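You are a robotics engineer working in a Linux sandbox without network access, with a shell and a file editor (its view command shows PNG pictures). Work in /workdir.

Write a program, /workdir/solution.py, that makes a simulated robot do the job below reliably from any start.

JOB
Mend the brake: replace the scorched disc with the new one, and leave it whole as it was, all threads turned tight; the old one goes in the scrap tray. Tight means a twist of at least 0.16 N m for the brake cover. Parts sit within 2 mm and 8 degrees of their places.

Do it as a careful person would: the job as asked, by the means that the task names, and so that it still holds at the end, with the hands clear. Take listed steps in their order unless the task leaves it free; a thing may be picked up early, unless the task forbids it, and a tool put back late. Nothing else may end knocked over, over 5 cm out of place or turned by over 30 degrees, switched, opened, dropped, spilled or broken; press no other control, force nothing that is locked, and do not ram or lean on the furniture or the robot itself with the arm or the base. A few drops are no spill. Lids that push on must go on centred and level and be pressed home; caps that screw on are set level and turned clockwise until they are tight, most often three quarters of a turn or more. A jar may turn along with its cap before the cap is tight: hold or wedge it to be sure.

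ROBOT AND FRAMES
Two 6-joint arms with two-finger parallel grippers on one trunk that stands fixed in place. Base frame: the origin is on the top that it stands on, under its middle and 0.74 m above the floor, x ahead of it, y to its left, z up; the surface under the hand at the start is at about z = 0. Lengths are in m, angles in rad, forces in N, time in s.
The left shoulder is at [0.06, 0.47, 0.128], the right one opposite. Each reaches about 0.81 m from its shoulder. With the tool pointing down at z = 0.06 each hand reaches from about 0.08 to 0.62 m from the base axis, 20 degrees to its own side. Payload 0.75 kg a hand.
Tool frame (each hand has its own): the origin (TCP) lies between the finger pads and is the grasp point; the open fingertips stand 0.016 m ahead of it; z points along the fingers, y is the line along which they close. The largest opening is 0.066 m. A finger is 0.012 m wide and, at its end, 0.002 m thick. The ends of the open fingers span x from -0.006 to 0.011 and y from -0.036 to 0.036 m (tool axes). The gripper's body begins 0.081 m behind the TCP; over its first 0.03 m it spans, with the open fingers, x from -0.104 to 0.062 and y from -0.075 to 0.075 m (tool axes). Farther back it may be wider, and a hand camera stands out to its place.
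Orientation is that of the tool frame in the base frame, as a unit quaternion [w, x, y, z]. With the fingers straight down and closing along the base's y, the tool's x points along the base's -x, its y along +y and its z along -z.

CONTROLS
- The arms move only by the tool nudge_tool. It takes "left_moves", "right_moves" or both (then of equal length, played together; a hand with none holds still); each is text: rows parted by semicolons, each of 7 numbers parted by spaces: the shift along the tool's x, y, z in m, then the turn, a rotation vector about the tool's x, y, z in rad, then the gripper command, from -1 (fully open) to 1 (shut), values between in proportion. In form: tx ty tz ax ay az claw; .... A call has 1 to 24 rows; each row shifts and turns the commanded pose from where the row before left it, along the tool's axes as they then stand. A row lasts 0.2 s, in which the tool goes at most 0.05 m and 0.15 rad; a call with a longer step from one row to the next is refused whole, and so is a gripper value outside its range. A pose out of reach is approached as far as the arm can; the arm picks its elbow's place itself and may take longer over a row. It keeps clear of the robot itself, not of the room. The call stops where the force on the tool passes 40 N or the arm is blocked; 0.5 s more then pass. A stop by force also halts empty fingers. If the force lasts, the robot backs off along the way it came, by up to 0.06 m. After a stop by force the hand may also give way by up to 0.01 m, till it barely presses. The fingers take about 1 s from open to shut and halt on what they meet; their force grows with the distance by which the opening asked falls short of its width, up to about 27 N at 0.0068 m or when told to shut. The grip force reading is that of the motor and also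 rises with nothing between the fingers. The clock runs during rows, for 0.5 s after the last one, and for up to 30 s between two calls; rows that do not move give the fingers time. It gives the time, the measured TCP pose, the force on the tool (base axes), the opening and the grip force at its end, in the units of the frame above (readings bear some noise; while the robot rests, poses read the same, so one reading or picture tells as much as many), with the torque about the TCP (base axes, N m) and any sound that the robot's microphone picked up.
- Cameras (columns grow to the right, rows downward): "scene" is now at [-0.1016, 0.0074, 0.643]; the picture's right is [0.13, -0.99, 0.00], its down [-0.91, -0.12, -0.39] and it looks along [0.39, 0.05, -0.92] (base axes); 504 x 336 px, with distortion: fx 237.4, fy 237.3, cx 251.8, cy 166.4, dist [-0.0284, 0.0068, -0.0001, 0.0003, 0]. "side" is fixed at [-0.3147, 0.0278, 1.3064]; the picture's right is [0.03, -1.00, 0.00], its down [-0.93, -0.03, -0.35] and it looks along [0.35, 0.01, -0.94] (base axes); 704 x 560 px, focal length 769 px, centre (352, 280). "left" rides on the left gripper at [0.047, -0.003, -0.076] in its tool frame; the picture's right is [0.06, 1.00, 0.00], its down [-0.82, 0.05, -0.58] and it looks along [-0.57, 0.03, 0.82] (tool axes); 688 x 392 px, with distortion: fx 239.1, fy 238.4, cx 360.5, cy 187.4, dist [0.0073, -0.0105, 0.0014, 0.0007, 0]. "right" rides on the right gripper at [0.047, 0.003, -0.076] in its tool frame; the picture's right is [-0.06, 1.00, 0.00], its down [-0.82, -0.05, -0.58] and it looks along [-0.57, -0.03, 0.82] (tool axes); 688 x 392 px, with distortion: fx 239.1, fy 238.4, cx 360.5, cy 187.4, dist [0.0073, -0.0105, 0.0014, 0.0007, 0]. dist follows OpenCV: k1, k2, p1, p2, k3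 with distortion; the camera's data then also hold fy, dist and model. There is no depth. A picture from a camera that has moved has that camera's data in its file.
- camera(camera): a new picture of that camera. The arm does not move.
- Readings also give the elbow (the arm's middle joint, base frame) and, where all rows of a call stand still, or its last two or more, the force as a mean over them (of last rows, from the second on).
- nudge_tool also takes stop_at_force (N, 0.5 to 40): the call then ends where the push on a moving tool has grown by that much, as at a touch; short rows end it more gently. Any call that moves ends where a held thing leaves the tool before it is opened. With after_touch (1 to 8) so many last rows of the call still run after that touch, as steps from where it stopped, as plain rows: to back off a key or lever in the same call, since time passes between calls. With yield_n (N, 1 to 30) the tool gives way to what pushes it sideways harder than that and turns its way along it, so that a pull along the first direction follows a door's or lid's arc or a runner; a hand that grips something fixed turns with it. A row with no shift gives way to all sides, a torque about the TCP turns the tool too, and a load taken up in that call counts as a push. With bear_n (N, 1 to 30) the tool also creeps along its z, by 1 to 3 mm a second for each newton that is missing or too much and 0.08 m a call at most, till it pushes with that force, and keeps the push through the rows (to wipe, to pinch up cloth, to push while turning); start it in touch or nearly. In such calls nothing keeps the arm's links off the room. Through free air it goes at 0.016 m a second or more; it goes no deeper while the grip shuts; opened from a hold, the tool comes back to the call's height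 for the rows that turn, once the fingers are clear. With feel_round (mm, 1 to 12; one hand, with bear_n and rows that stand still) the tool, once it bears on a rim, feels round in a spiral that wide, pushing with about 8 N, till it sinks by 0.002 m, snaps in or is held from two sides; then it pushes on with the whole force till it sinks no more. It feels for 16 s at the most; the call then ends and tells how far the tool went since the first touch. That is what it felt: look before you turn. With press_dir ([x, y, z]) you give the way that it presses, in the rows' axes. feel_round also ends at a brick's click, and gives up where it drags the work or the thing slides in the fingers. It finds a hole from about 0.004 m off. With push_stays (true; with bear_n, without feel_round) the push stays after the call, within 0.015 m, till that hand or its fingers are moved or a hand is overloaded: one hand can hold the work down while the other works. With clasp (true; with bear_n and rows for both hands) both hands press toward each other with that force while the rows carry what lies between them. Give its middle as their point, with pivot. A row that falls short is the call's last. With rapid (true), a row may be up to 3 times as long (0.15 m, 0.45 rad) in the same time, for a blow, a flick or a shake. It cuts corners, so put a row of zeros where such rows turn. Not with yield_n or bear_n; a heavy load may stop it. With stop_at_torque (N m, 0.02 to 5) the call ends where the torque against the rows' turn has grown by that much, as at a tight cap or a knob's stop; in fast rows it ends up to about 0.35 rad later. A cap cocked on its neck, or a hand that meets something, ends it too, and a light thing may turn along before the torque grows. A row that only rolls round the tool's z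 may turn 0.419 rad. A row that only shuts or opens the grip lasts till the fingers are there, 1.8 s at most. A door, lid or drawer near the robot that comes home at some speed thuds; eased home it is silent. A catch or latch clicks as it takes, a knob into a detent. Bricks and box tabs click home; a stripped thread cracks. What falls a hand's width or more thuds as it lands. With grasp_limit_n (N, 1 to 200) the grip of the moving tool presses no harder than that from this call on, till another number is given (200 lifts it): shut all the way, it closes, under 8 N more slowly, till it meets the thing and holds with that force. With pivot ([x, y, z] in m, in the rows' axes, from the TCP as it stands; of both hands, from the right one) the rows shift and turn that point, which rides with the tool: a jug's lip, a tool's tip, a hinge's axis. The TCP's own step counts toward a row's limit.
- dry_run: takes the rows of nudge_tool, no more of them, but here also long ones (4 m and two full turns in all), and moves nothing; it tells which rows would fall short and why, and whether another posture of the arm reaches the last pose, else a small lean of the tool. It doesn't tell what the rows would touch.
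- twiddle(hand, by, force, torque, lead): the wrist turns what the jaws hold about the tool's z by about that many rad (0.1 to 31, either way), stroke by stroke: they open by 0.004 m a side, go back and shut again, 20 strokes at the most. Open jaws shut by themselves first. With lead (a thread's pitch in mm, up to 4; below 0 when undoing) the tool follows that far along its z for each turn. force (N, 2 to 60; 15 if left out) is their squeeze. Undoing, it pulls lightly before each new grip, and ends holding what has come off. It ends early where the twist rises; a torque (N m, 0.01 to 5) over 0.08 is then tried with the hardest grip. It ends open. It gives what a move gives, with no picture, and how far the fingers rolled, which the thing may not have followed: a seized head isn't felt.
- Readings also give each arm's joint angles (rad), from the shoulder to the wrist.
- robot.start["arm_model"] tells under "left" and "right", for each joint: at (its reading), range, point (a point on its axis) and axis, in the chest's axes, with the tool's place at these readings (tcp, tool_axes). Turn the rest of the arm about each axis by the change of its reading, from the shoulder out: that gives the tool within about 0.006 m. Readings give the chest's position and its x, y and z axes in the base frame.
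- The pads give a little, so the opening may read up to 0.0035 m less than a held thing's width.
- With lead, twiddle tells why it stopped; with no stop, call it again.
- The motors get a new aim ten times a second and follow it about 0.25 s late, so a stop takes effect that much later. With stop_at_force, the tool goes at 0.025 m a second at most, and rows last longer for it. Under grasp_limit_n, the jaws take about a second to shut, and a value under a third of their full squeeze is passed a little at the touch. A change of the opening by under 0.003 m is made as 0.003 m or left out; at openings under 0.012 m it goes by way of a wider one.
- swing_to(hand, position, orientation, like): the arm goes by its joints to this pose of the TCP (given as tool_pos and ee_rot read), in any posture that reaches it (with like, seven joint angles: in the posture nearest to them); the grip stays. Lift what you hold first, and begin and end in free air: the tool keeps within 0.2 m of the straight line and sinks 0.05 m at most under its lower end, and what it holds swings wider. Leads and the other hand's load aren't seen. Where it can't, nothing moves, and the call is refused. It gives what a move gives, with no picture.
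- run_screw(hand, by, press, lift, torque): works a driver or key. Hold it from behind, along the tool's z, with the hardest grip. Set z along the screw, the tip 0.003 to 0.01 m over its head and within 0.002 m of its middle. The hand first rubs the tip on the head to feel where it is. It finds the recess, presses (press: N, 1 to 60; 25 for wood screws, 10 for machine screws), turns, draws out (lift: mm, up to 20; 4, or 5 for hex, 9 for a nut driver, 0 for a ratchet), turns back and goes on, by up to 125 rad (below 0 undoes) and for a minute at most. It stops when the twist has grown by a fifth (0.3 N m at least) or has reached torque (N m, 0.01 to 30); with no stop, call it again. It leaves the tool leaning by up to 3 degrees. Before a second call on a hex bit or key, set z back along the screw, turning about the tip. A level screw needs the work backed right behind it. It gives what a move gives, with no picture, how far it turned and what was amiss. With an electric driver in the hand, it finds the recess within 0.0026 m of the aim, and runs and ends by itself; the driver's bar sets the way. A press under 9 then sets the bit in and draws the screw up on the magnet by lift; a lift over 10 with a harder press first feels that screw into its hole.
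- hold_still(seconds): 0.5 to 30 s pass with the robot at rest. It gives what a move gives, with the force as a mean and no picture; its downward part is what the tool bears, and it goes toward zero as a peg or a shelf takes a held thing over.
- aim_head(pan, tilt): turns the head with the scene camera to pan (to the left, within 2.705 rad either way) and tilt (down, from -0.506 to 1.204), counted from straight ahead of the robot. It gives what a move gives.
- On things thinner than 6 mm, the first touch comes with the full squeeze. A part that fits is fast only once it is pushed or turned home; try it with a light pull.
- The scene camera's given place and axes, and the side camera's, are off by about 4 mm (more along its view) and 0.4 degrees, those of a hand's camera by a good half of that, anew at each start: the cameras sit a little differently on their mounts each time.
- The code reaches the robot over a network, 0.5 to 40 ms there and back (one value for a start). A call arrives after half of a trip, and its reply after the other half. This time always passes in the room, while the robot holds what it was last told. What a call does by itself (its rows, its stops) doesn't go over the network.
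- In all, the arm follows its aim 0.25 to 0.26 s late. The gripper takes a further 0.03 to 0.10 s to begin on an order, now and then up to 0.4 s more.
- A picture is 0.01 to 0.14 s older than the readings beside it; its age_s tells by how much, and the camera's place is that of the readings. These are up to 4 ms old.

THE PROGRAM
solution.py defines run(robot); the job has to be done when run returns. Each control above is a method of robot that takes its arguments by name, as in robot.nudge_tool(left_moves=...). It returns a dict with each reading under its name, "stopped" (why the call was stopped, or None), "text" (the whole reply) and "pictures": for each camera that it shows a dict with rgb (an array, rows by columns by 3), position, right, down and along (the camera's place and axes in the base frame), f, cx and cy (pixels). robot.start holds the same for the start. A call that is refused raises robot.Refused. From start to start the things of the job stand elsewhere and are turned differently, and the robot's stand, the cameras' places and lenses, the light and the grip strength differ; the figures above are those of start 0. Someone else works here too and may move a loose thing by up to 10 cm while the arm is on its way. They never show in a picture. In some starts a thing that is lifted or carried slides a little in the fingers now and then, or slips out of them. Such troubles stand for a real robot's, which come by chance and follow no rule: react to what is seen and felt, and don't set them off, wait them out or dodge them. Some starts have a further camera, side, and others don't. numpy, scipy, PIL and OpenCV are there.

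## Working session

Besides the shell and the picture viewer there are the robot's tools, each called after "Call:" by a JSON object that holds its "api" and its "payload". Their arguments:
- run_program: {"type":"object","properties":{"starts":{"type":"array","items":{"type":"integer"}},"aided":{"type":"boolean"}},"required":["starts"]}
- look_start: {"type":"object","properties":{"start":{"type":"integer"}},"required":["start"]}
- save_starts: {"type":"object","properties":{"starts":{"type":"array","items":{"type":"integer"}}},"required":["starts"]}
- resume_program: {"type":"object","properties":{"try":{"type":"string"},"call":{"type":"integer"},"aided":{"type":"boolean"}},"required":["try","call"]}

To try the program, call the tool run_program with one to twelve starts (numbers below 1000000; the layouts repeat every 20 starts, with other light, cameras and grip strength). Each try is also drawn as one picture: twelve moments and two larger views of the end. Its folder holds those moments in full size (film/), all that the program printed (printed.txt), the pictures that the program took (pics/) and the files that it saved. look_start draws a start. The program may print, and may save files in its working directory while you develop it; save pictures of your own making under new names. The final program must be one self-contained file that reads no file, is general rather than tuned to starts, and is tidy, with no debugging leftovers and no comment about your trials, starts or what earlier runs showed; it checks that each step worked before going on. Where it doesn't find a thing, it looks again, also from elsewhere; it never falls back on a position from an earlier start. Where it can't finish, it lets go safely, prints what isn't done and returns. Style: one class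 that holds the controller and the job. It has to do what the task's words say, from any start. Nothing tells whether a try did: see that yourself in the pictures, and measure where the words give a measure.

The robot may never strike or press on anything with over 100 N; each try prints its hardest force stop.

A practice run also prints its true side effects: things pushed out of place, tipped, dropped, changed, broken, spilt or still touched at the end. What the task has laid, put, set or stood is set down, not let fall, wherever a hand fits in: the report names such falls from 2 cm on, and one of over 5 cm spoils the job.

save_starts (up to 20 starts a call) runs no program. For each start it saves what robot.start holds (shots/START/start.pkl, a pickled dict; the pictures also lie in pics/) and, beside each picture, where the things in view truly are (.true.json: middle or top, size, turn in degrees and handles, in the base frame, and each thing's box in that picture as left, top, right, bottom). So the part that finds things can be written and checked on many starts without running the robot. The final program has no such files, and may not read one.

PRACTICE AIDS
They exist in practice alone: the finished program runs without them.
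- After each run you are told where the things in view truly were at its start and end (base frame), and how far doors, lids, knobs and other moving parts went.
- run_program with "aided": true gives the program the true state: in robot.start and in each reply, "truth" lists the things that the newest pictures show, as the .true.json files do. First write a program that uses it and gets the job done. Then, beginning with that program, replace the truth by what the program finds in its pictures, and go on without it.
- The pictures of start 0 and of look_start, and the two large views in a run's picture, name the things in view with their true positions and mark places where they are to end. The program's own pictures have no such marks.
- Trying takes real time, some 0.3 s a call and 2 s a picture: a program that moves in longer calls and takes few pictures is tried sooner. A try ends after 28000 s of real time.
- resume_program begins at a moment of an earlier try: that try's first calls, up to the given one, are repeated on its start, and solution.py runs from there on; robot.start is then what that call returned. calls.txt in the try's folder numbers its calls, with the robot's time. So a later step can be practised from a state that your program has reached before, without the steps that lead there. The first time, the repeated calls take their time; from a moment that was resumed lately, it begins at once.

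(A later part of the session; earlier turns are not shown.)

View /workdir/v/scene0.png

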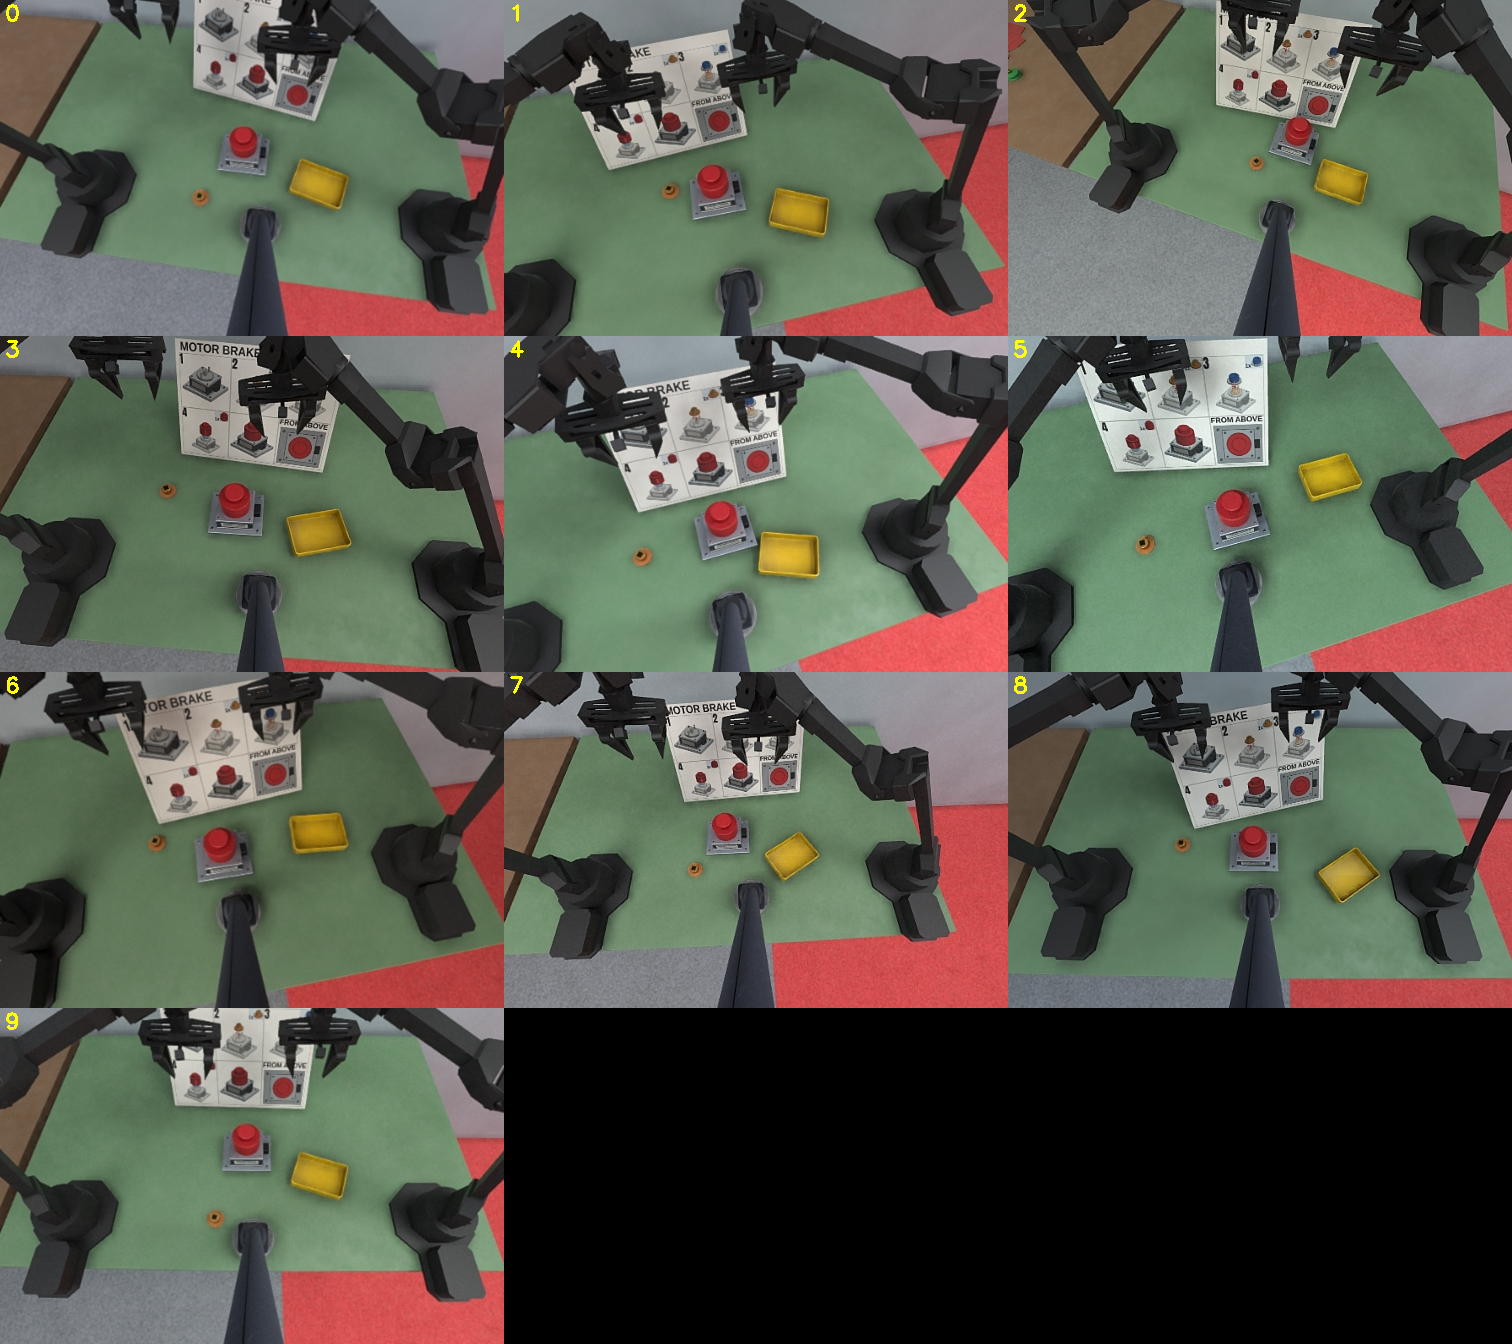

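View /workdir/v/scene1.png

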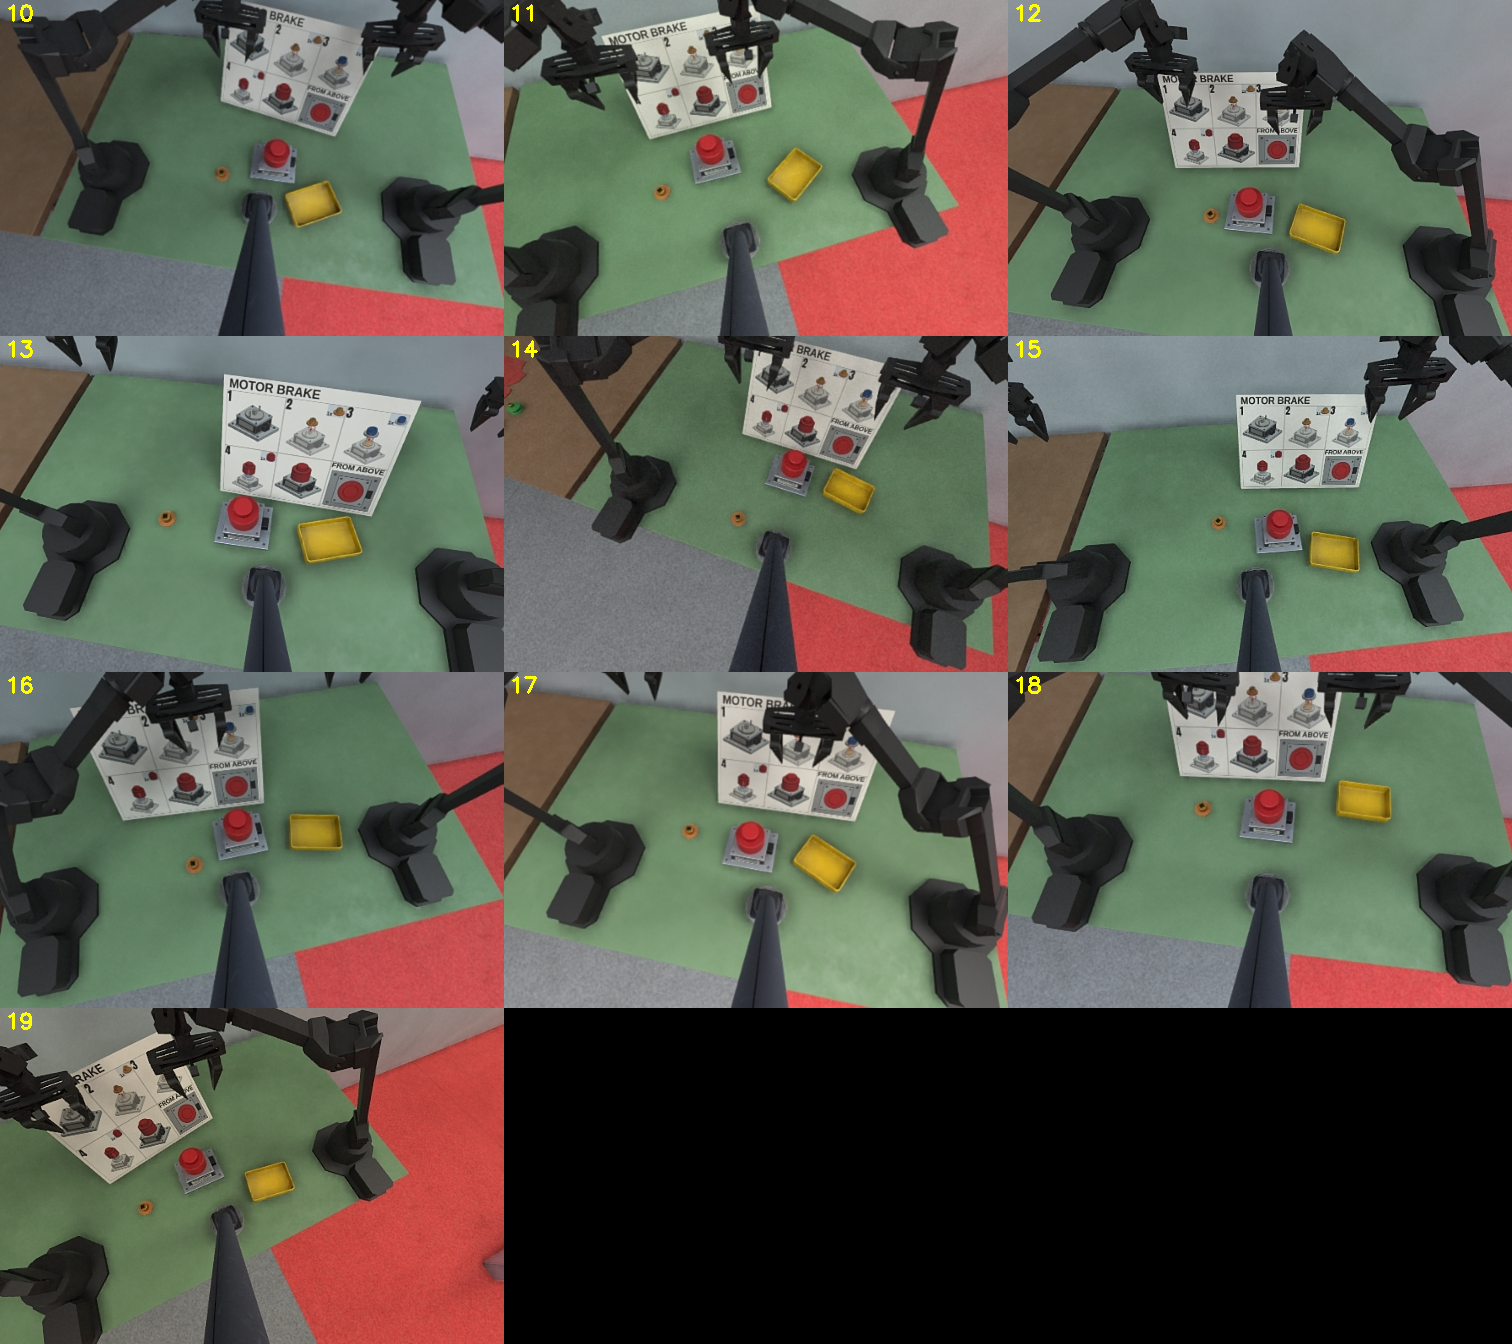

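```bash
cd /workdir; python3 -c "
import cv2, numpy as np
ims=[]
for s in range(20):
    for c in ('left','right'):
        i=cv2.imread(f'shots/{s}/pics/000_{c}.png'); i=cv2.resize(i,(344,196)); cv2.putText(i,f'{s}{c}',(5,20),0,0.6,(0,255,255),2); ims.append(i)
cv2.imwrite('v/hands.png',np.vstack([np.hstack(ims[5*r:5*r+5]) for r in range(8)]))
"
```

```text
(no output)
```

View /workdir/v/hands.png

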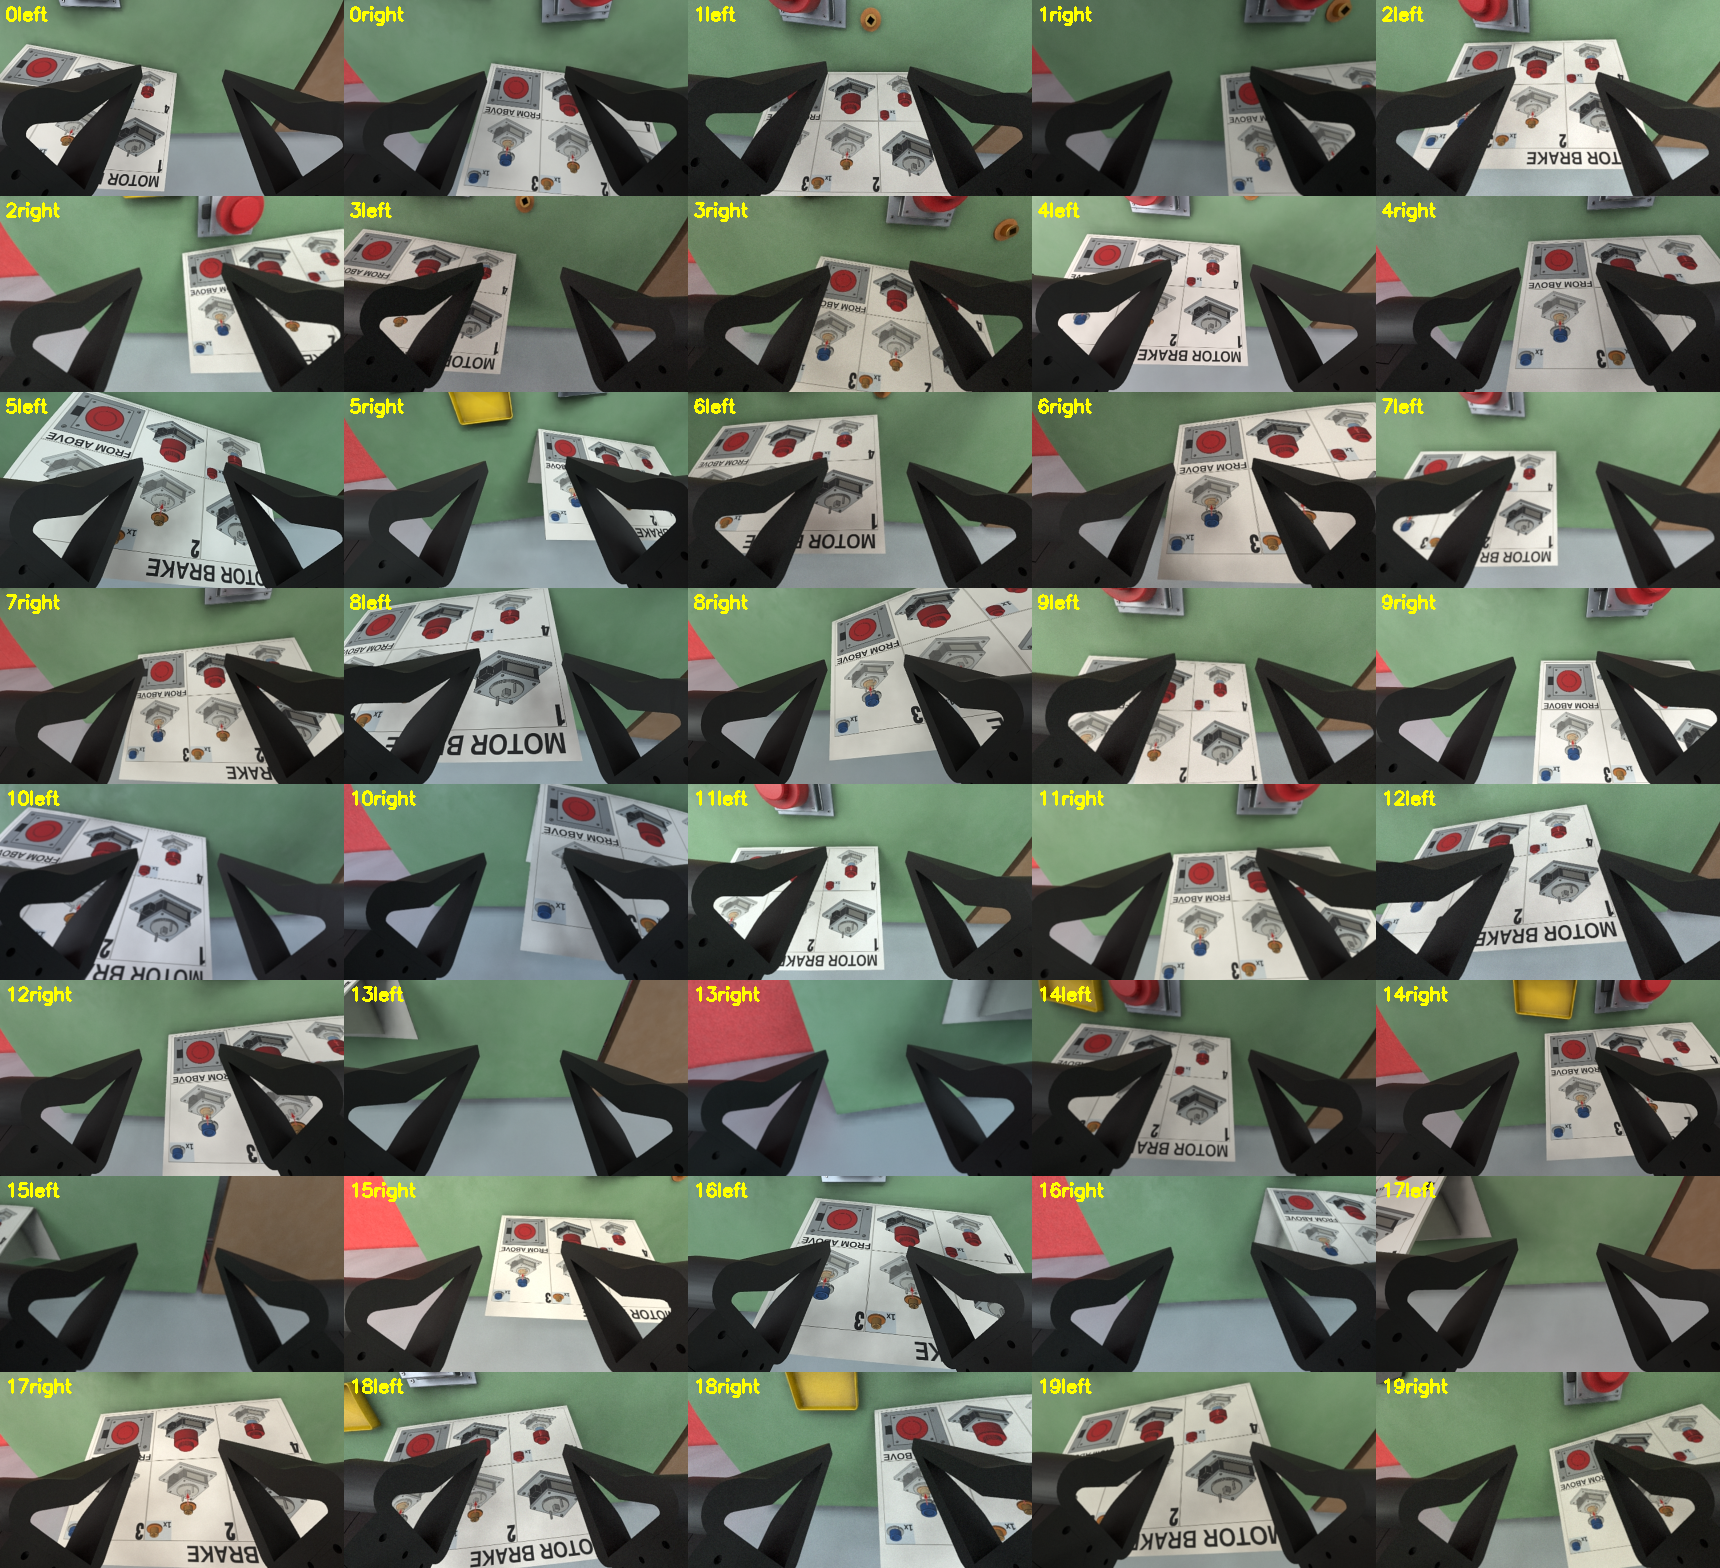

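```bash
cd /workdir; python3 -c "
import cv2, numpy as np
def crop(s,c,x0,y0,x1,y1,k=3):
    i=cv2.imread(f'shots/{s}/pics/000_{c}.png')[y0:y1,x0:x1]
    i=cv2.rotate(i,cv2.ROTATE_180)
    return cv2.resize(i,(720,720),interpolation=cv2.INTER_CUBIC)
a=[crop(8,'left',250,100,430,280),crop(5,'left',260,140,400,280),crop(6,'right',270,150,430,330),crop(5,'left',300,0,520,200)]
cv2.imwrite('v/a.png',np.vstack([np.hstack(a[:2]),np.hstack(a[2:])]))
"
```

```text
(no output)
```

View /workdir/v/a.png

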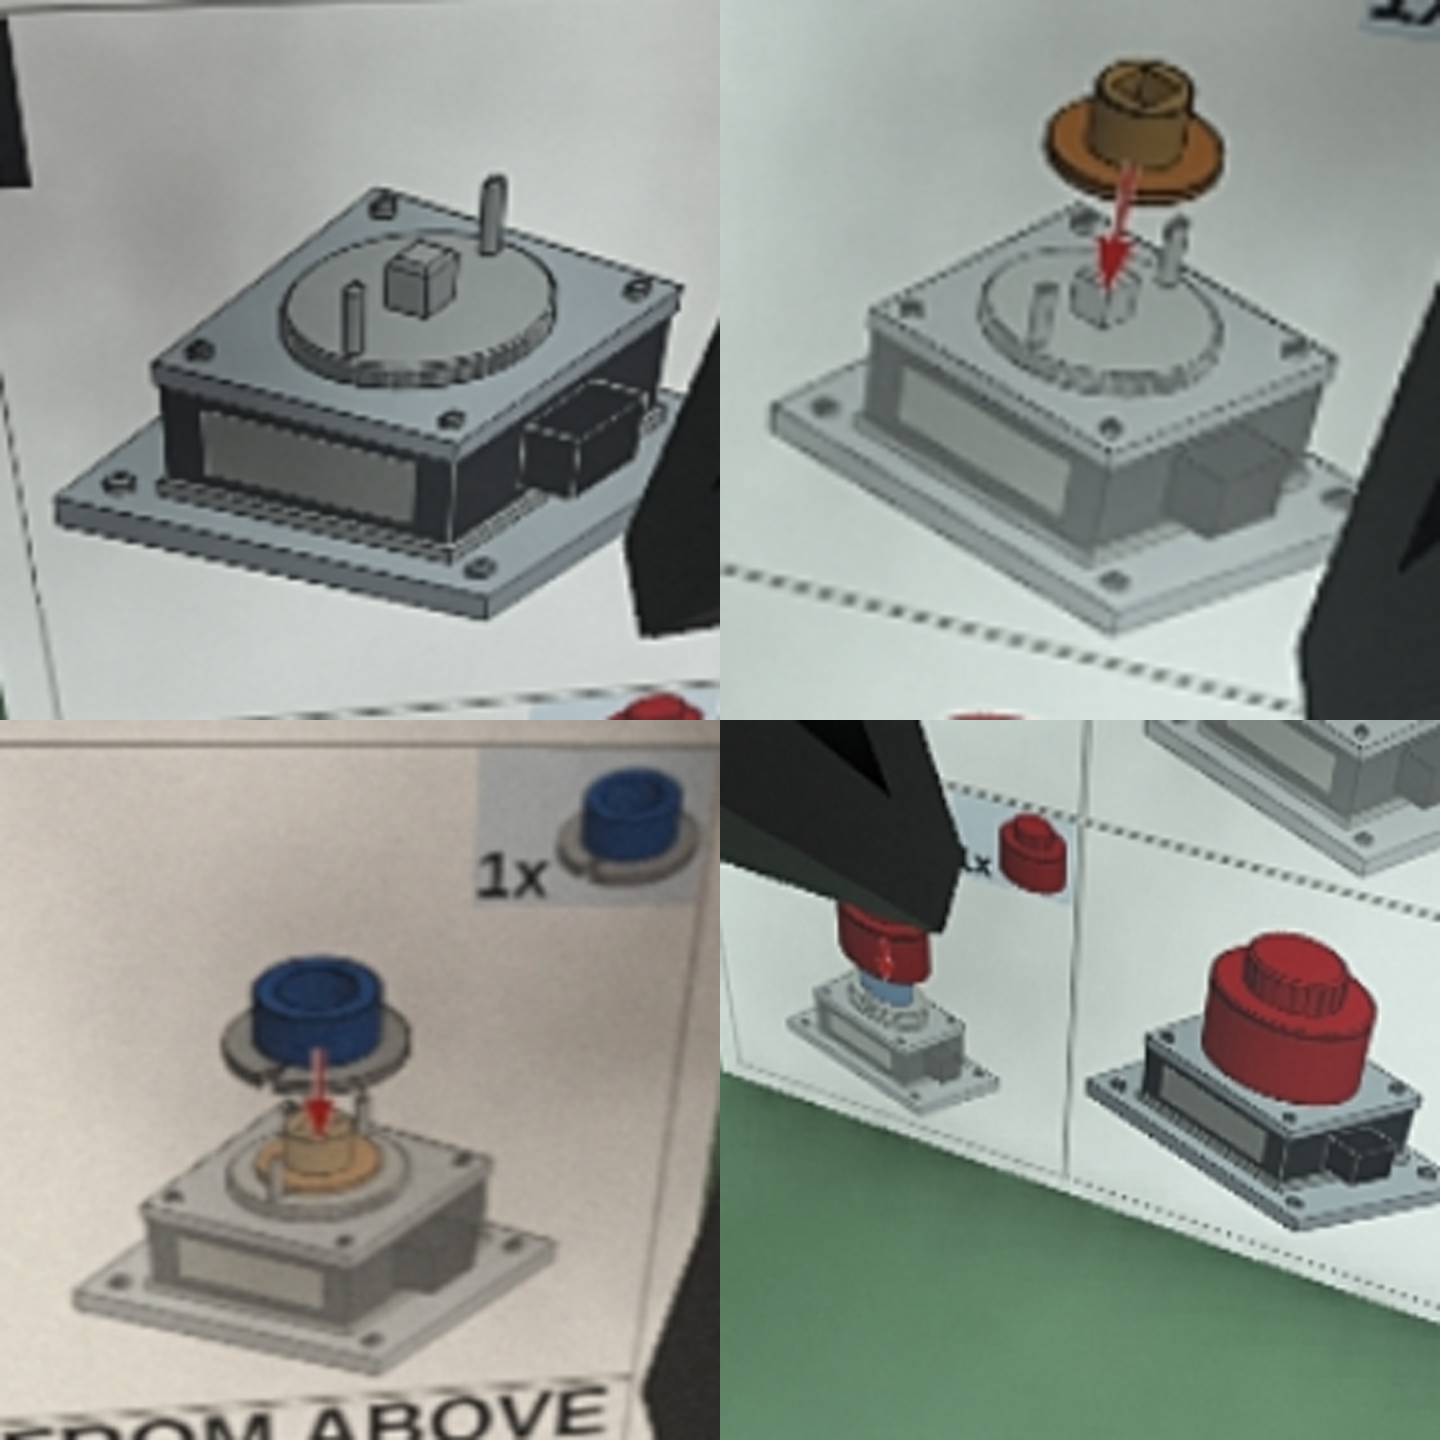

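```bash
cd /workdir; cat > solution.py <<'EOF'
import numpy as np, time, os, sys
from scipy.spatial.transform import Rotation as Rot
def R_of(q): return Rot.from_quat([q[1],q[2],q[3],q[0]]).as_matrix()
def show(tag,r):
    print('==',tag); print(r['text']); print('pics',list(r.get('pictures',{}).keys()), 'keys',[k for k in r.keys()], flush=True)
def run(robot):
    print(os.getcwd(), os.listdir('.'), sys.version, os.path.exists('/workdir/shots'))
    print([m for m in dir(robot) if not m.startswith('_')])
    t=time.time()
    r=robot.nudge_tool(left_moves='0 0 0 0 0 0 -1'); show('still',r); print(time.time()-t); t=time.time()
    r=robot.nudge_tool(left_moves='0.04 0 0 0 0 0 -1;0.04 0 0 0 0 0 -1'); show('x',r); print(time.time()-t); t=time.time()
    r=robot.nudge_tool(left_moves='0 0 0 0 0 0 -1'); show('still',r); print(time.time()-t); t=time.time()
    r=robot.hold_still(seconds=0.5); show('hold',r); print(time.time()-t); t=time.time()
    r=robot.camera(camera='left'); show('cam',r); print(time.time()-t); t=time.time()
    r=robot.dry_run(left_moves='0 -0.5 0.1 0 0 0 -1'); print(r); print(time.time()-t); t=time.time()
    r=robot.swing_to(hand='right',position=[0.2,-0.3,0.25],orientation=[0,0,1,0]); show('swing',r); print(time.time()-t); t=time.time()
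    r=robot.swing_to(hand='left',position=[0.205,0.07,0.20],orientation=[0,0,1,0]); show('swing',r); print(time.time()-t); t=time.time()
    r=robot.camera(camera='left'); print(r.get('truth'))
    r=robot.aim_head(pan=0,tilt=1.15); show('head',r); print(time.time()-t); t=time.time()
EOF
```

```text
(no output)
```

Call:
{"api": "run_program", "payload": {"starts": [0], "aided": true}}

```text
start 0: the program ran to its end; ended at 8 s after 10 calls; force stops 0; side effects: none; picture: runs/002_start0/film.png
truly, at the start (base frame, m): disc middle [0.059, 0.17, 0.011], turned 77.0 degrees; brake cover middle [0.205, 0.07, 0.086], turned -90.0 degrees; brake tray top [0.136, -0.147, 0.004], turned -105.0 degrees; brake leaflet middle [0.486, 0.053, 0.133], turned -101.0 degrees; scrap tray middle [0.136, -0.147, 0.014], turned -105.0 degrees
truly, at the end (base frame, m): disc middle [0.059, 0.17, 0.011], turned 77.0 degrees; brake cover middle [0.205, 0.07, 0.086], turned -90.0 degrees; brake tray top [0.136, -0.147, 0.004], turned -105.0 degrees; brake leaflet middle [0.486, 0.053, 0.133], turned -101.0 degrees; scrap tray middle [0.136, -0.147, 0.014], turned -105.0 degrees
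ce: 0.0
right_joint angles: [0.883, -0.443, 0.0, 1.941, 0.0, 1.66, 0.878]
right_elbow: [0.013, -0.528, 0.425]
chest position: [0.0002, 0.0002, 0.1281]
chest axes: [[1.0, 0.0, 0.0], [0.0, 1.0, 0.0], [0.0, 0.0, 1.0]]
head pan, tilt: [0.127, 1.166]
pics [] keys ['stopped', 'text', 'time_s', 'left_tool_pos', 'left_ee_rot', 'left_wrist_force', 'left_ft_torque', 'left_width', 'left_finger_force', 'left_joint angles', 'left_elbow', 'right_tool_pos', 'right_ee_rot', 'right_wrist_force', 'right_ft_torque', 'right_width', 'right_finger_force', 'right_joint angles', 'right_elbow', 'chest position', 'chest axes', 'head pan, tilt', 'truth', 'pictures']
0.6815881729125977
[{'name': 'disc', 'centre': [0.059, 0.17, 0.011], 'size': [0.046, 0.046, 0.021], 'yaw': 77.0, 'tilt': 0, 'foot_top_z': [0.0, 0.021]}, {'name': 'brake cover', 'centre': [0.205, 0.07, 0.086], 'size': [0.074, 0.074, 0.064], 'yaw': -90.0, 'tilt': 0, 'foot_top_z': [0.054, 0.118]}, {'name': 'brake tray', 'top': [0.136, -0.147, 0.004], 'size': [0.134, 0.094], 'yaw': -105.0}, {'name': 'brake leaflet', 'centre': [0.486, 0.053, 0.133], 'size': [0.42, 0.193, 0.265], 'yaw': -101.0, 'tilt': 0, 'foot_top_z': [0.0, 0.265]}, {'name': 'scrap tray', 'centre': [0.136, -0.147, 0.014], 'size': [0.14, 0.1, 0.028], 'yaw': -105.0, 'tilt': 0, 'foot_top_z': [0.0, 0.028]}]
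== head
time_s: 7.9
left_tool_pos: [0.2043, 0.0738, 0.1921]
left_ee_rot: [-0.005, 0.003, 1.0, 0.012]
left_wrist_force: [-2.1, 5.6, -0.7]
left_ft_torque: [0.03, -0.02, -0.05]
left_width: 0.066
left_finger_force: 0.1
left_joint angles: [1.222, 0.234, 0.0, 1.386, 0.002, 1.548, 1.215]
left_elbow: [0.104, 0.3502, 0.406]
right_tool_pos: [0.2002, -0.2992, 0.2466]
right_ee_rot: [-0.005, -0.003, 1.0, -0.006]
right_wrist_force: [1.1, 3.2, 1.2]
right_ft_torque: [-0.06, 0.02, -0.1]
right_width: 0.066
right_finger_force: 0.0
right_joint angles: [0.883, -0.443, 0.0, 1.943, 0.0, 1.66, 0.878]
right_elbow: [0.0118, -0.5282, 0.425]
chest position: [0.0002, 0.0002, 0.1281]
chest axes: [[1.0, 0.0, 0.0], [0.0, 1.0, 0.0], [0.0, 0.0, 1.0]]
head pan, tilt: [0.002, 1.15]
pics [] keys ['stopped', 'text', 'time_s', 'left_tool_pos', 'left_ee_rot', 'left_wrist_force', 'left_ft_torque', 'left_width', 'left_finger_force', 'left_joint angles', 'left_elbow', 'right_tool_pos', 'right_ee_rot', 'right_wrist_force', 'right_ft_torque', 'right_width', 'right_finger_force', 'right_joint angles', 'right_elbow', 'chest position', 'chest axes', 'head pan, tilt', 'truth', 'pictures']
0.7455933094024658
```

```bash
cd /workdir; ls -R runs/002_start0; grep -v -E "^(chest|head|right_|left_elbow|left_width|left_finger)" runs/002_start0/printed.txt | cut -c1-420 | sed 's/keys \[.*//' ; cat runs/002_start0/calls.txt
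```

```text
runs/002_start0:
calls.txt
film
film.png
pics
printed.txt
solution.py

runs/002_start0/film:
00_0s.png
01_0s.png
02_0s.png
03_6s.png
04_6s.png
05_6s.png
06_6s.png
07_6s.png
08_6s.png
09_8s.png
10_8s.png
11_8s.png

runs/002_start0/pics:
000_left.json
000_left.png
000_right.json
000_right.png
000_scene.json
000_scene.png
000_side.json
000_side.png
005_left.json
005_left.png
010_left.json
010_left.png
/workdir/runs/002_start0 ['.link', 'solution.py', 'printed.txt', 'pics'] 3.13.15 (main, Aug  5 2026, 12:25:43) [GCC 15.3.0] True
['Refused', 'start']
== still
time_s: 0.8
left_tool_pos: [0.3221, 0.2675, 0.2918]
left_ee_rot: [-0.007, 0.001, 1.0, 0.005]
left_wrist_force: [-1.4, 1.6, -1.1]
left_mean force: [0.44, -0.26, 0.03]
left_ft_torque: [-0.04, -0.07, -0.01]
left_joint angles: [0.658, -0.061, 0.0, 1.429, 0.002, 1.792, 0.654]
left joints allow a turn about the tool's z of: [3.665, -2.269]
pics [] 
0.30011439323425293
== x
time_s: 1.7
left_tool_pos: [0.2442, 0.2646, 0.2933]
left_ee_rot: [-0.007, 0.002, 1.0, 0.007]
left_wrist_force: [2.7, -3.0, 2.2]
left_ft_torque: [0.04, 0.01, -0.04]
left_joint angles: [0.84, -0.243, 0.0, 1.614, 0.002, 1.791, 0.834]
left joints allow a turn about the tool's z of: [3.84, -2.094]
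pics [] 
0.28252100944519043
== still
time_s: 2.4
left_tool_pos: [0.2437, 0.2653, 0.2924]
left_ee_rot: [-0.008, 0.001, 1.0, 0.008]
left_wrist_force: [3.4, -2.5, 4.0]
left_mean force: [3.35, -2.89, 3.23]
left_ft_torque: [0.0, 0.09, -0.04]
left_joint angles: [0.84, -0.244, 0.0, 1.62, 0.002, 1.789, 0.836]
left joints allow a turn about the tool's z of: [3.84, -2.094]
pics [] 
0.20455121994018555
== hold
time_s: 3.4
left_tool_pos: [0.2436, 0.2653, 0.2923]
left_ee_rot: [-0.008, 0.001, 1.0, 0.008]
left_wrist_force: [3.0, -2.2, 3.5]
left_mean force: [3.5, -3.05, 2.72]
left_ft_torque: [0.02, 0.02, 0.0]
left_joint angles: [0.84, -0.244, 0.0, 1.62, 0.002, 1.789, 0.836]
pics [] 
0.26985955238342285
== cam
taken
pics ['left'] 
0.4532887935638428
{'stopped': None, 'text': 'left hand would fall short: row 1 (row 1: the arm would meet the other arm; short by 0.274 m and 0.0 rad; no clear posture reaches the last pose from here)', 'left hand would fall short': 'row 1 (row 1: the arm would meet the other arm; short by 0.274 m and 0.0 rad; no clear posture reaches the last pose from here)', 'truth': [{'name': 'disc', 'centre': [0.059, 0.17, 0.011], 'size': [0.046,
0.1390848159790039
== swing
time_s: 5.6
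left_tool_pos: [0.2434, 0.2654, 0.2922]
left_ee_rot: [-0.008, 0.001, 1.0, 0.008]
left_wrist_force: [3.2, -1.5, 1.4]
left_ft_torque: [-0.05, -0.02, -0.06]
left_joint angles: [0.84, -0.244, 0.0, 1.62, 0.002, 1.789, 0.838]
pics [] 
1.008882999420166
== swing
time_s: 6.8
left_tool_pos: [0.204, 0.0741, 0.1921]
left_ee_rot: [-0.005, 0.003, 1.0, 0.012]
left_wrist_force: [-2.3, 6.4, -2.4]
left_ft_torque: [0.03, 0.02, -0.09]
left_joint angles: [1.22, 0.232, 0.0, 1.388, 0.002, 1.55, 1.215]
pics [] 
0.6815881729125977
[{'name': 'disc', 'centre': [0.059, 0.17, 0.011], 'size': [0.046, 0.046, 0.021], 'yaw': 77.0, 'tilt': 0, 'foot_top_z': [0.0, 0.021]}, {'name': 'brake cover', 'centre': [0.205, 0.07, 0.086], 'size': [0.074, 0.074, 0.064], 'yaw': -90.0, 'tilt': 0, 'foot_top_z': [0.054, 0.118]}, {'name': 'brake tray', 'top': [0.136, -0.147, 0.004], 'size': [0.134, 0.094], 'yaw': -105.0}, {'name': 'brake leaflet', 'centre': [0.486, 0.053
== head
time_s: 7.9
left_tool_pos: [0.2043, 0.0738, 0.1921]
left_ee_rot: [-0.005, 0.003, 1.0, 0.012]
left_wrist_force: [-2.1, 5.6, -0.7]
left_ft_torque: [0.03, -0.02, -0.05]
left_joint angles: [1.222, 0.234, 0.0, 1.386, 0.002, 1.548, 1.215]
pics [] 
0.7455933094024658
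1 0.8 s nudge_tool
2 1.7 s nudge_tool
3 2.4 s nudge_tool
4 3.4 s hold_still
5 3.4 s camera
6 3.4 s dry_run
7 5.6 s swing_to
8 6.8 s swing_to
9 6.8 s camera
10 7.9 s aim_head
```

View /workdir/runs/002_start0/pics/010_left.png

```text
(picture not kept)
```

View /workdir/runs/002_start0/film.png

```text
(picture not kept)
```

```bash
mkdir -p /workdir/dev; cd /workdir; cat > dev/lib.py <<'EOF'
import numpy as np, time, os, sys, pickle, json, cv2
from scipy.spatial.transform import Rotation as Rot
np.set_printoptions(precision=4, suppress=True, linewidth=150)
def R_of(q): return Rot.from_quat([q[1],q[2],q[3],q[0]]).as_matrix()
def q_of(R):
    q=Rot.from_matrix(R).as_quat(); return [q[3],q[0],q[1],q[2]]
def T_of(R,p):
    T=np.eye(4); T[:3,:3]=R; T[:3,3]=p; return T
def rv(v): return Rot.from_rotvec(v).as_matrix()
def logR(R): return Rot.from_matrix(R).as_rotvec()
DOWN=np.diag([-1.,1,-1])
def down(yaw=0,pitch=0,roll=0): return rv([0,0,yaw])@DOWN@rv([0,pitch,0])@rv([roll,0,0])
inv=np.linalg.inv
def camT(p): return T_of(Rot.from_matrix(np.array([p['right'],p['down'],p['along']]).T).as_matrix(),p['position'])
class Dev:
    def __init__(s,robot):
        s.robot=robot; s.r=robot.start; s.g={'left':-1,'right':-1}; s.n=0
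    def call(s,name,**kw):
        r=getattr(s.robot,name)(**kw)
        if 'left_tool_pos' in r: s.r=r
        if r.get('stopped'): print('  stopped',name,r['stopped'])
        return r
    def T(s,h): return T_of(R_of(s.r[h+'_ee_rot']),s.r[h+'_tool_pos'])
    def st(s,h,tag=''):
        r=s.r; T=s.T(h)
        print(tag,h,'t',r['time_s'],'p',T[:3,3]*1000,'rot',np.degrees(logR(T[:3,:3]@DOWN.T)).round(1),'F',r[h+'_wrist_force'],'M',r[h+'_ft_torque'],'w',r[h+'_width'],'gf',r[h+'_finger_force'],flush=True)
    def rows(s,h,rows,**kw):
        txt=';'.join(' '.join('%.5f'%v for v in row) for row in rows)
        return s.call('nudge_tool',**{h+'_moves':txt},**kw)
    def rel(s,h,dp,dr=(0,0,0),step=0.03,rstep=0.12,still=0,**kw):
        dp=np.array(dp,float); dr=np.array(dr,float)
        n=int(max(1,np.ceil(np.linalg.norm(dp)/step),np.ceil(np.linalg.norm(dr)/rstep)))
        rows=[list(rv(-dr*i/n)@dp/n)+list(dr/n)+[s.g[h]] for i in range(n)]+[[0]*6+[s.g[h]]]*still
        for i in range(0,len(rows),24):
            r=s.rows(h,rows[i:i+24],**kw)
            if r.get('stopped'): break
        return r
    def goto(s,h,p,R,it=1,**kw):
        for i in range(it):
            D=inv(s.T(h))@T_of(R,p)
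            r=s.rel(h,D[:3,3],logR(D[:3,:3]),**kw)
        return r
    def grip(s,h,g,**kw):
        s.g[h]=g; return s.rows(h,[[0]*6+[g]],**kw)
    def pic(s,c,tag=None):
        r=s.robot.camera(camera=c); p=r['pictures'][c]
        if tag:
            pickle.dump(dict(pic=p,r={k:v for k,v in s.r.items() if k not in('pictures',)},truth=r.get('truth')),open(f'{tag}.pkl','wb'))
        s.truth=r.get('truth')
        return p
EOF
cat > solution.py <<'EOF'
import sys; sys.path.insert(0,'/workdir/dev')
from lib import *
def run(robot):
    d=Dev(robot); h='left'
    d.call('swing_to',hand='right',position=[0.15,-0.3,0.25],orientation=[0,0,1,0])
    B=np.array([0.205,0.07,0.06])
    k=0
    for yaw,pitch,dist,off in [(0,0,0.14,0.02),(0,0,0.09,0.02),(0,0.3,0.1,0.03),(0,-0.3,0.12,0.02),(0.8,0,0.1,0.02),(1.57,0,0.1,0.03),(1.57,0.35,0.1,0.03),(1.57,-0.3,0.1,0.03),(-0.8,0,0.1,0.02),(-1.57,0,0.1,0.03),(-1.57,0.4,0.09,0.03)]:
        R=down(yaw,pitch); p=B-R[:,2]*dist+R[:,0]*off
        if k==0: d.goto(h,[0.25,0.2,0.3],R)
        d.goto(h,p,R,it=2,still=2); d.st(h,str(k)); print(d.r['left_joint angles']); d.pic(h,f'v{k:02d}'); k+=1
EOF
```

```text
(no output)
```

Call:
{"api": "run_program", "payload": {"starts": [0], "aided": true}}

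```text
start 0: the program ran to its end; ended at 41 s after 35 calls; force stops 0; side effects: none; picture: runs/003_start0/film.png
truly, at the start (base frame, m): disc middle [0.059, 0.17, 0.011], turned 77.0 degrees; brake cover middle [0.205, 0.07, 0.086], turned -90.0 degrees; brake tray top [0.136, -0.147, 0.004], turned -105.0 degrees; brake leaflet middle [0.486, 0.053, 0.133], turned -101.0 degrees; scrap tray middle [0.136, -0.147, 0.014], turned -105.0 degrees
truly, at the end (base frame, m): disc middle [0.059, 0.17, 0.011], turned 77.0 degrees; brake cover middle [0.205, 0.07, 0.086], turned -90.0 degrees; brake tray top [0.136, -0.147, 0.004], turned -105.0 degrees; brake leaflet middle [0.486, 0.053, 0.133], turned -101.0 degrees; scrap tray middle [0.136, -0.147, 0.014], turned -105.0 degrees
0 left t 6.9 p [186.3  70.6 199.1] rot [ 0.  -0.3  0.2] F [-1.0, 6.4, -2.3] M [0.06, 0.01, -0.06] w 0.066 gf 0.1
[1.267, 0.202, 0.0, 1.405, -0.003, 1.532, 1.271]
1 left t 9.4 p [183.7  70.1 147.7] rot [ 0.1  0.3 -0.2] F [-0.6, -1.1, 2.7] M [0.03, 0.11, 0.04] w 0.066 gf 0.2
[1.269, 0.227, 0.0, 1.545, 0.005, 1.375, 1.264]
2 left t 12.0 p [205.4  69.2 163.5] rot [ 0.1 17.5  0. ] F [-3.8, 6.2, -1.6] M [-0.03, -0.03, 0.04] w 0.066 gf 0.0
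[1.098, 0.33, 0.0, 1.37, 0.271, 1.587, 1.08]
3 left t 15.3 p [151.5  69.1 168.6] rot [  0.1 -17.2   0. ] F [0.1, -5.1, -0.1] M [-0.06, 0.04, -0.07] w 0.066 gf 0.0
[1.491, 0.164, 0.0, 1.592, -0.305, 1.372, 1.548]
4 left t 18.9 p [189.6  54.2 160.2] rot [-0.1  0.1 45.6] F [-3.8, 7.0, -1.8] M [-0.08, 0.05, -0.03] w 0.066 gf 0.0
[1.269, 0.272, 0.0, 1.435, 0.002, 1.431, 2.063]
5 left t 22.4 p [207.3  37.8 159.7] rot [-0.1 -0.1 90.2] F [1.1, -3.4, 1.8] M [0.05, 0.05, -0.06] w 0.066 gf 0.1
[1.243, 0.346, 0.0, 1.328, -0.002, 1.466, 2.817]
6 left t 25.0 p [204.4  76.7 162.4] rot [-15.5  15.8  88.8] F [1.2, -3.4, -0.8] M [0.1, 0.03, 0.07] w 0.066 gf 0.1
[1.15, 0.021, 0.0, 1.808, 0.173, 1.0, 2.646]
7 left t 28.3 p [205.4  11.7 147.7] rot [ 13.2 -13.5  89.5] F [-1.4, 8.8, -1.5] M [0.07, 0.02, -0.01] w 0.066 gf 0.0
[1.297, 0.691, 0.0, 0.822, -0.086, 1.913, 2.854]
8 left t 34.3 p [191.8  84.8 159.7] rot [ -0.2   0.1 -45.8] F [1.6, -6.3, 0.4] M [0.06, -0.01, 0.06] w 0.066 gf 0.1
[1.239, 0.178, 0.0, 1.571, 0.003, 1.393, 0.44]
9 left t 37.8 p [204.7 100.3 160. ] rot [ -0.1   0.1 -90.2] F [2.1, -6.8, 0.5] M [0.06, 0.02, 0.06] w 0.066 gf 0.1
[1.196, 0.147, 0.0, 1.614, 0.003, 1.382, -0.377]
10 left t 40.6 p [205.6  63.3 154.8] rot [ 18.   17.9 -88.4] F [-1.0, 7.8, -1.9] M [-0.05, -0.04, 0.01] w 0.066 gf 0.1
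[1.279, 0.545, 0.0, 1.077, -0.119, 1.904, -0.304]
```

```bash
cd /workdir; cat > dev/mont.py <<'EOF'
import sys, pickle, cv2, numpy as np, glob
# usage: mont.py out cols scale x0,y0,x1,y1 files...
def load(f):
    if f.endswith('.pkl'): return pickle.load(open(f,'rb'))['pic']['rgb'][:,:,::-1].copy()
    return cv2.imread(f)
out,cols,sc,box=sys.argv[1],int(sys.argv[2]),float(sys.argv[3]),sys.argv[4]
ims=[]
for f in sys.argv[5:]:
    i=load(f)
    if box!='-':
        x0,y0,x1,y1=map(int,box.split(',')); i=i[y0:y1,x0:x1]
    i=cv2.resize(i,None,fx=sc,fy=sc,interpolation=cv2.INTER_CUBIC if sc>1 else cv2.INTER_AREA)
    cv2.putText(i,f.split('/')[-1][:-4],(3,14),0,0.5,(0,255,255),1); ims.append(i)
H=max(i.shape[0] for i in ims); W=max(i.shape[1] for i in ims)
ims=[cv2.copyMakeBorder(i,0,H-i.shape[0],0,W-i.shape[1],cv2.BORDER_CONSTANT) for i in ims]
while len(ims)%cols: ims.append(np.zeros_like(ims[0]))
cv2.imwrite(out,np.vstack([np.hstack(ims[r:r+cols]) for r in range(0,len(ims),cols)]))
EOF
python3 dev/mont.py v/a.png 4 1.2 190,0,510,260 runs/003_start0/v*.pkl
```

```text
(no output)
```

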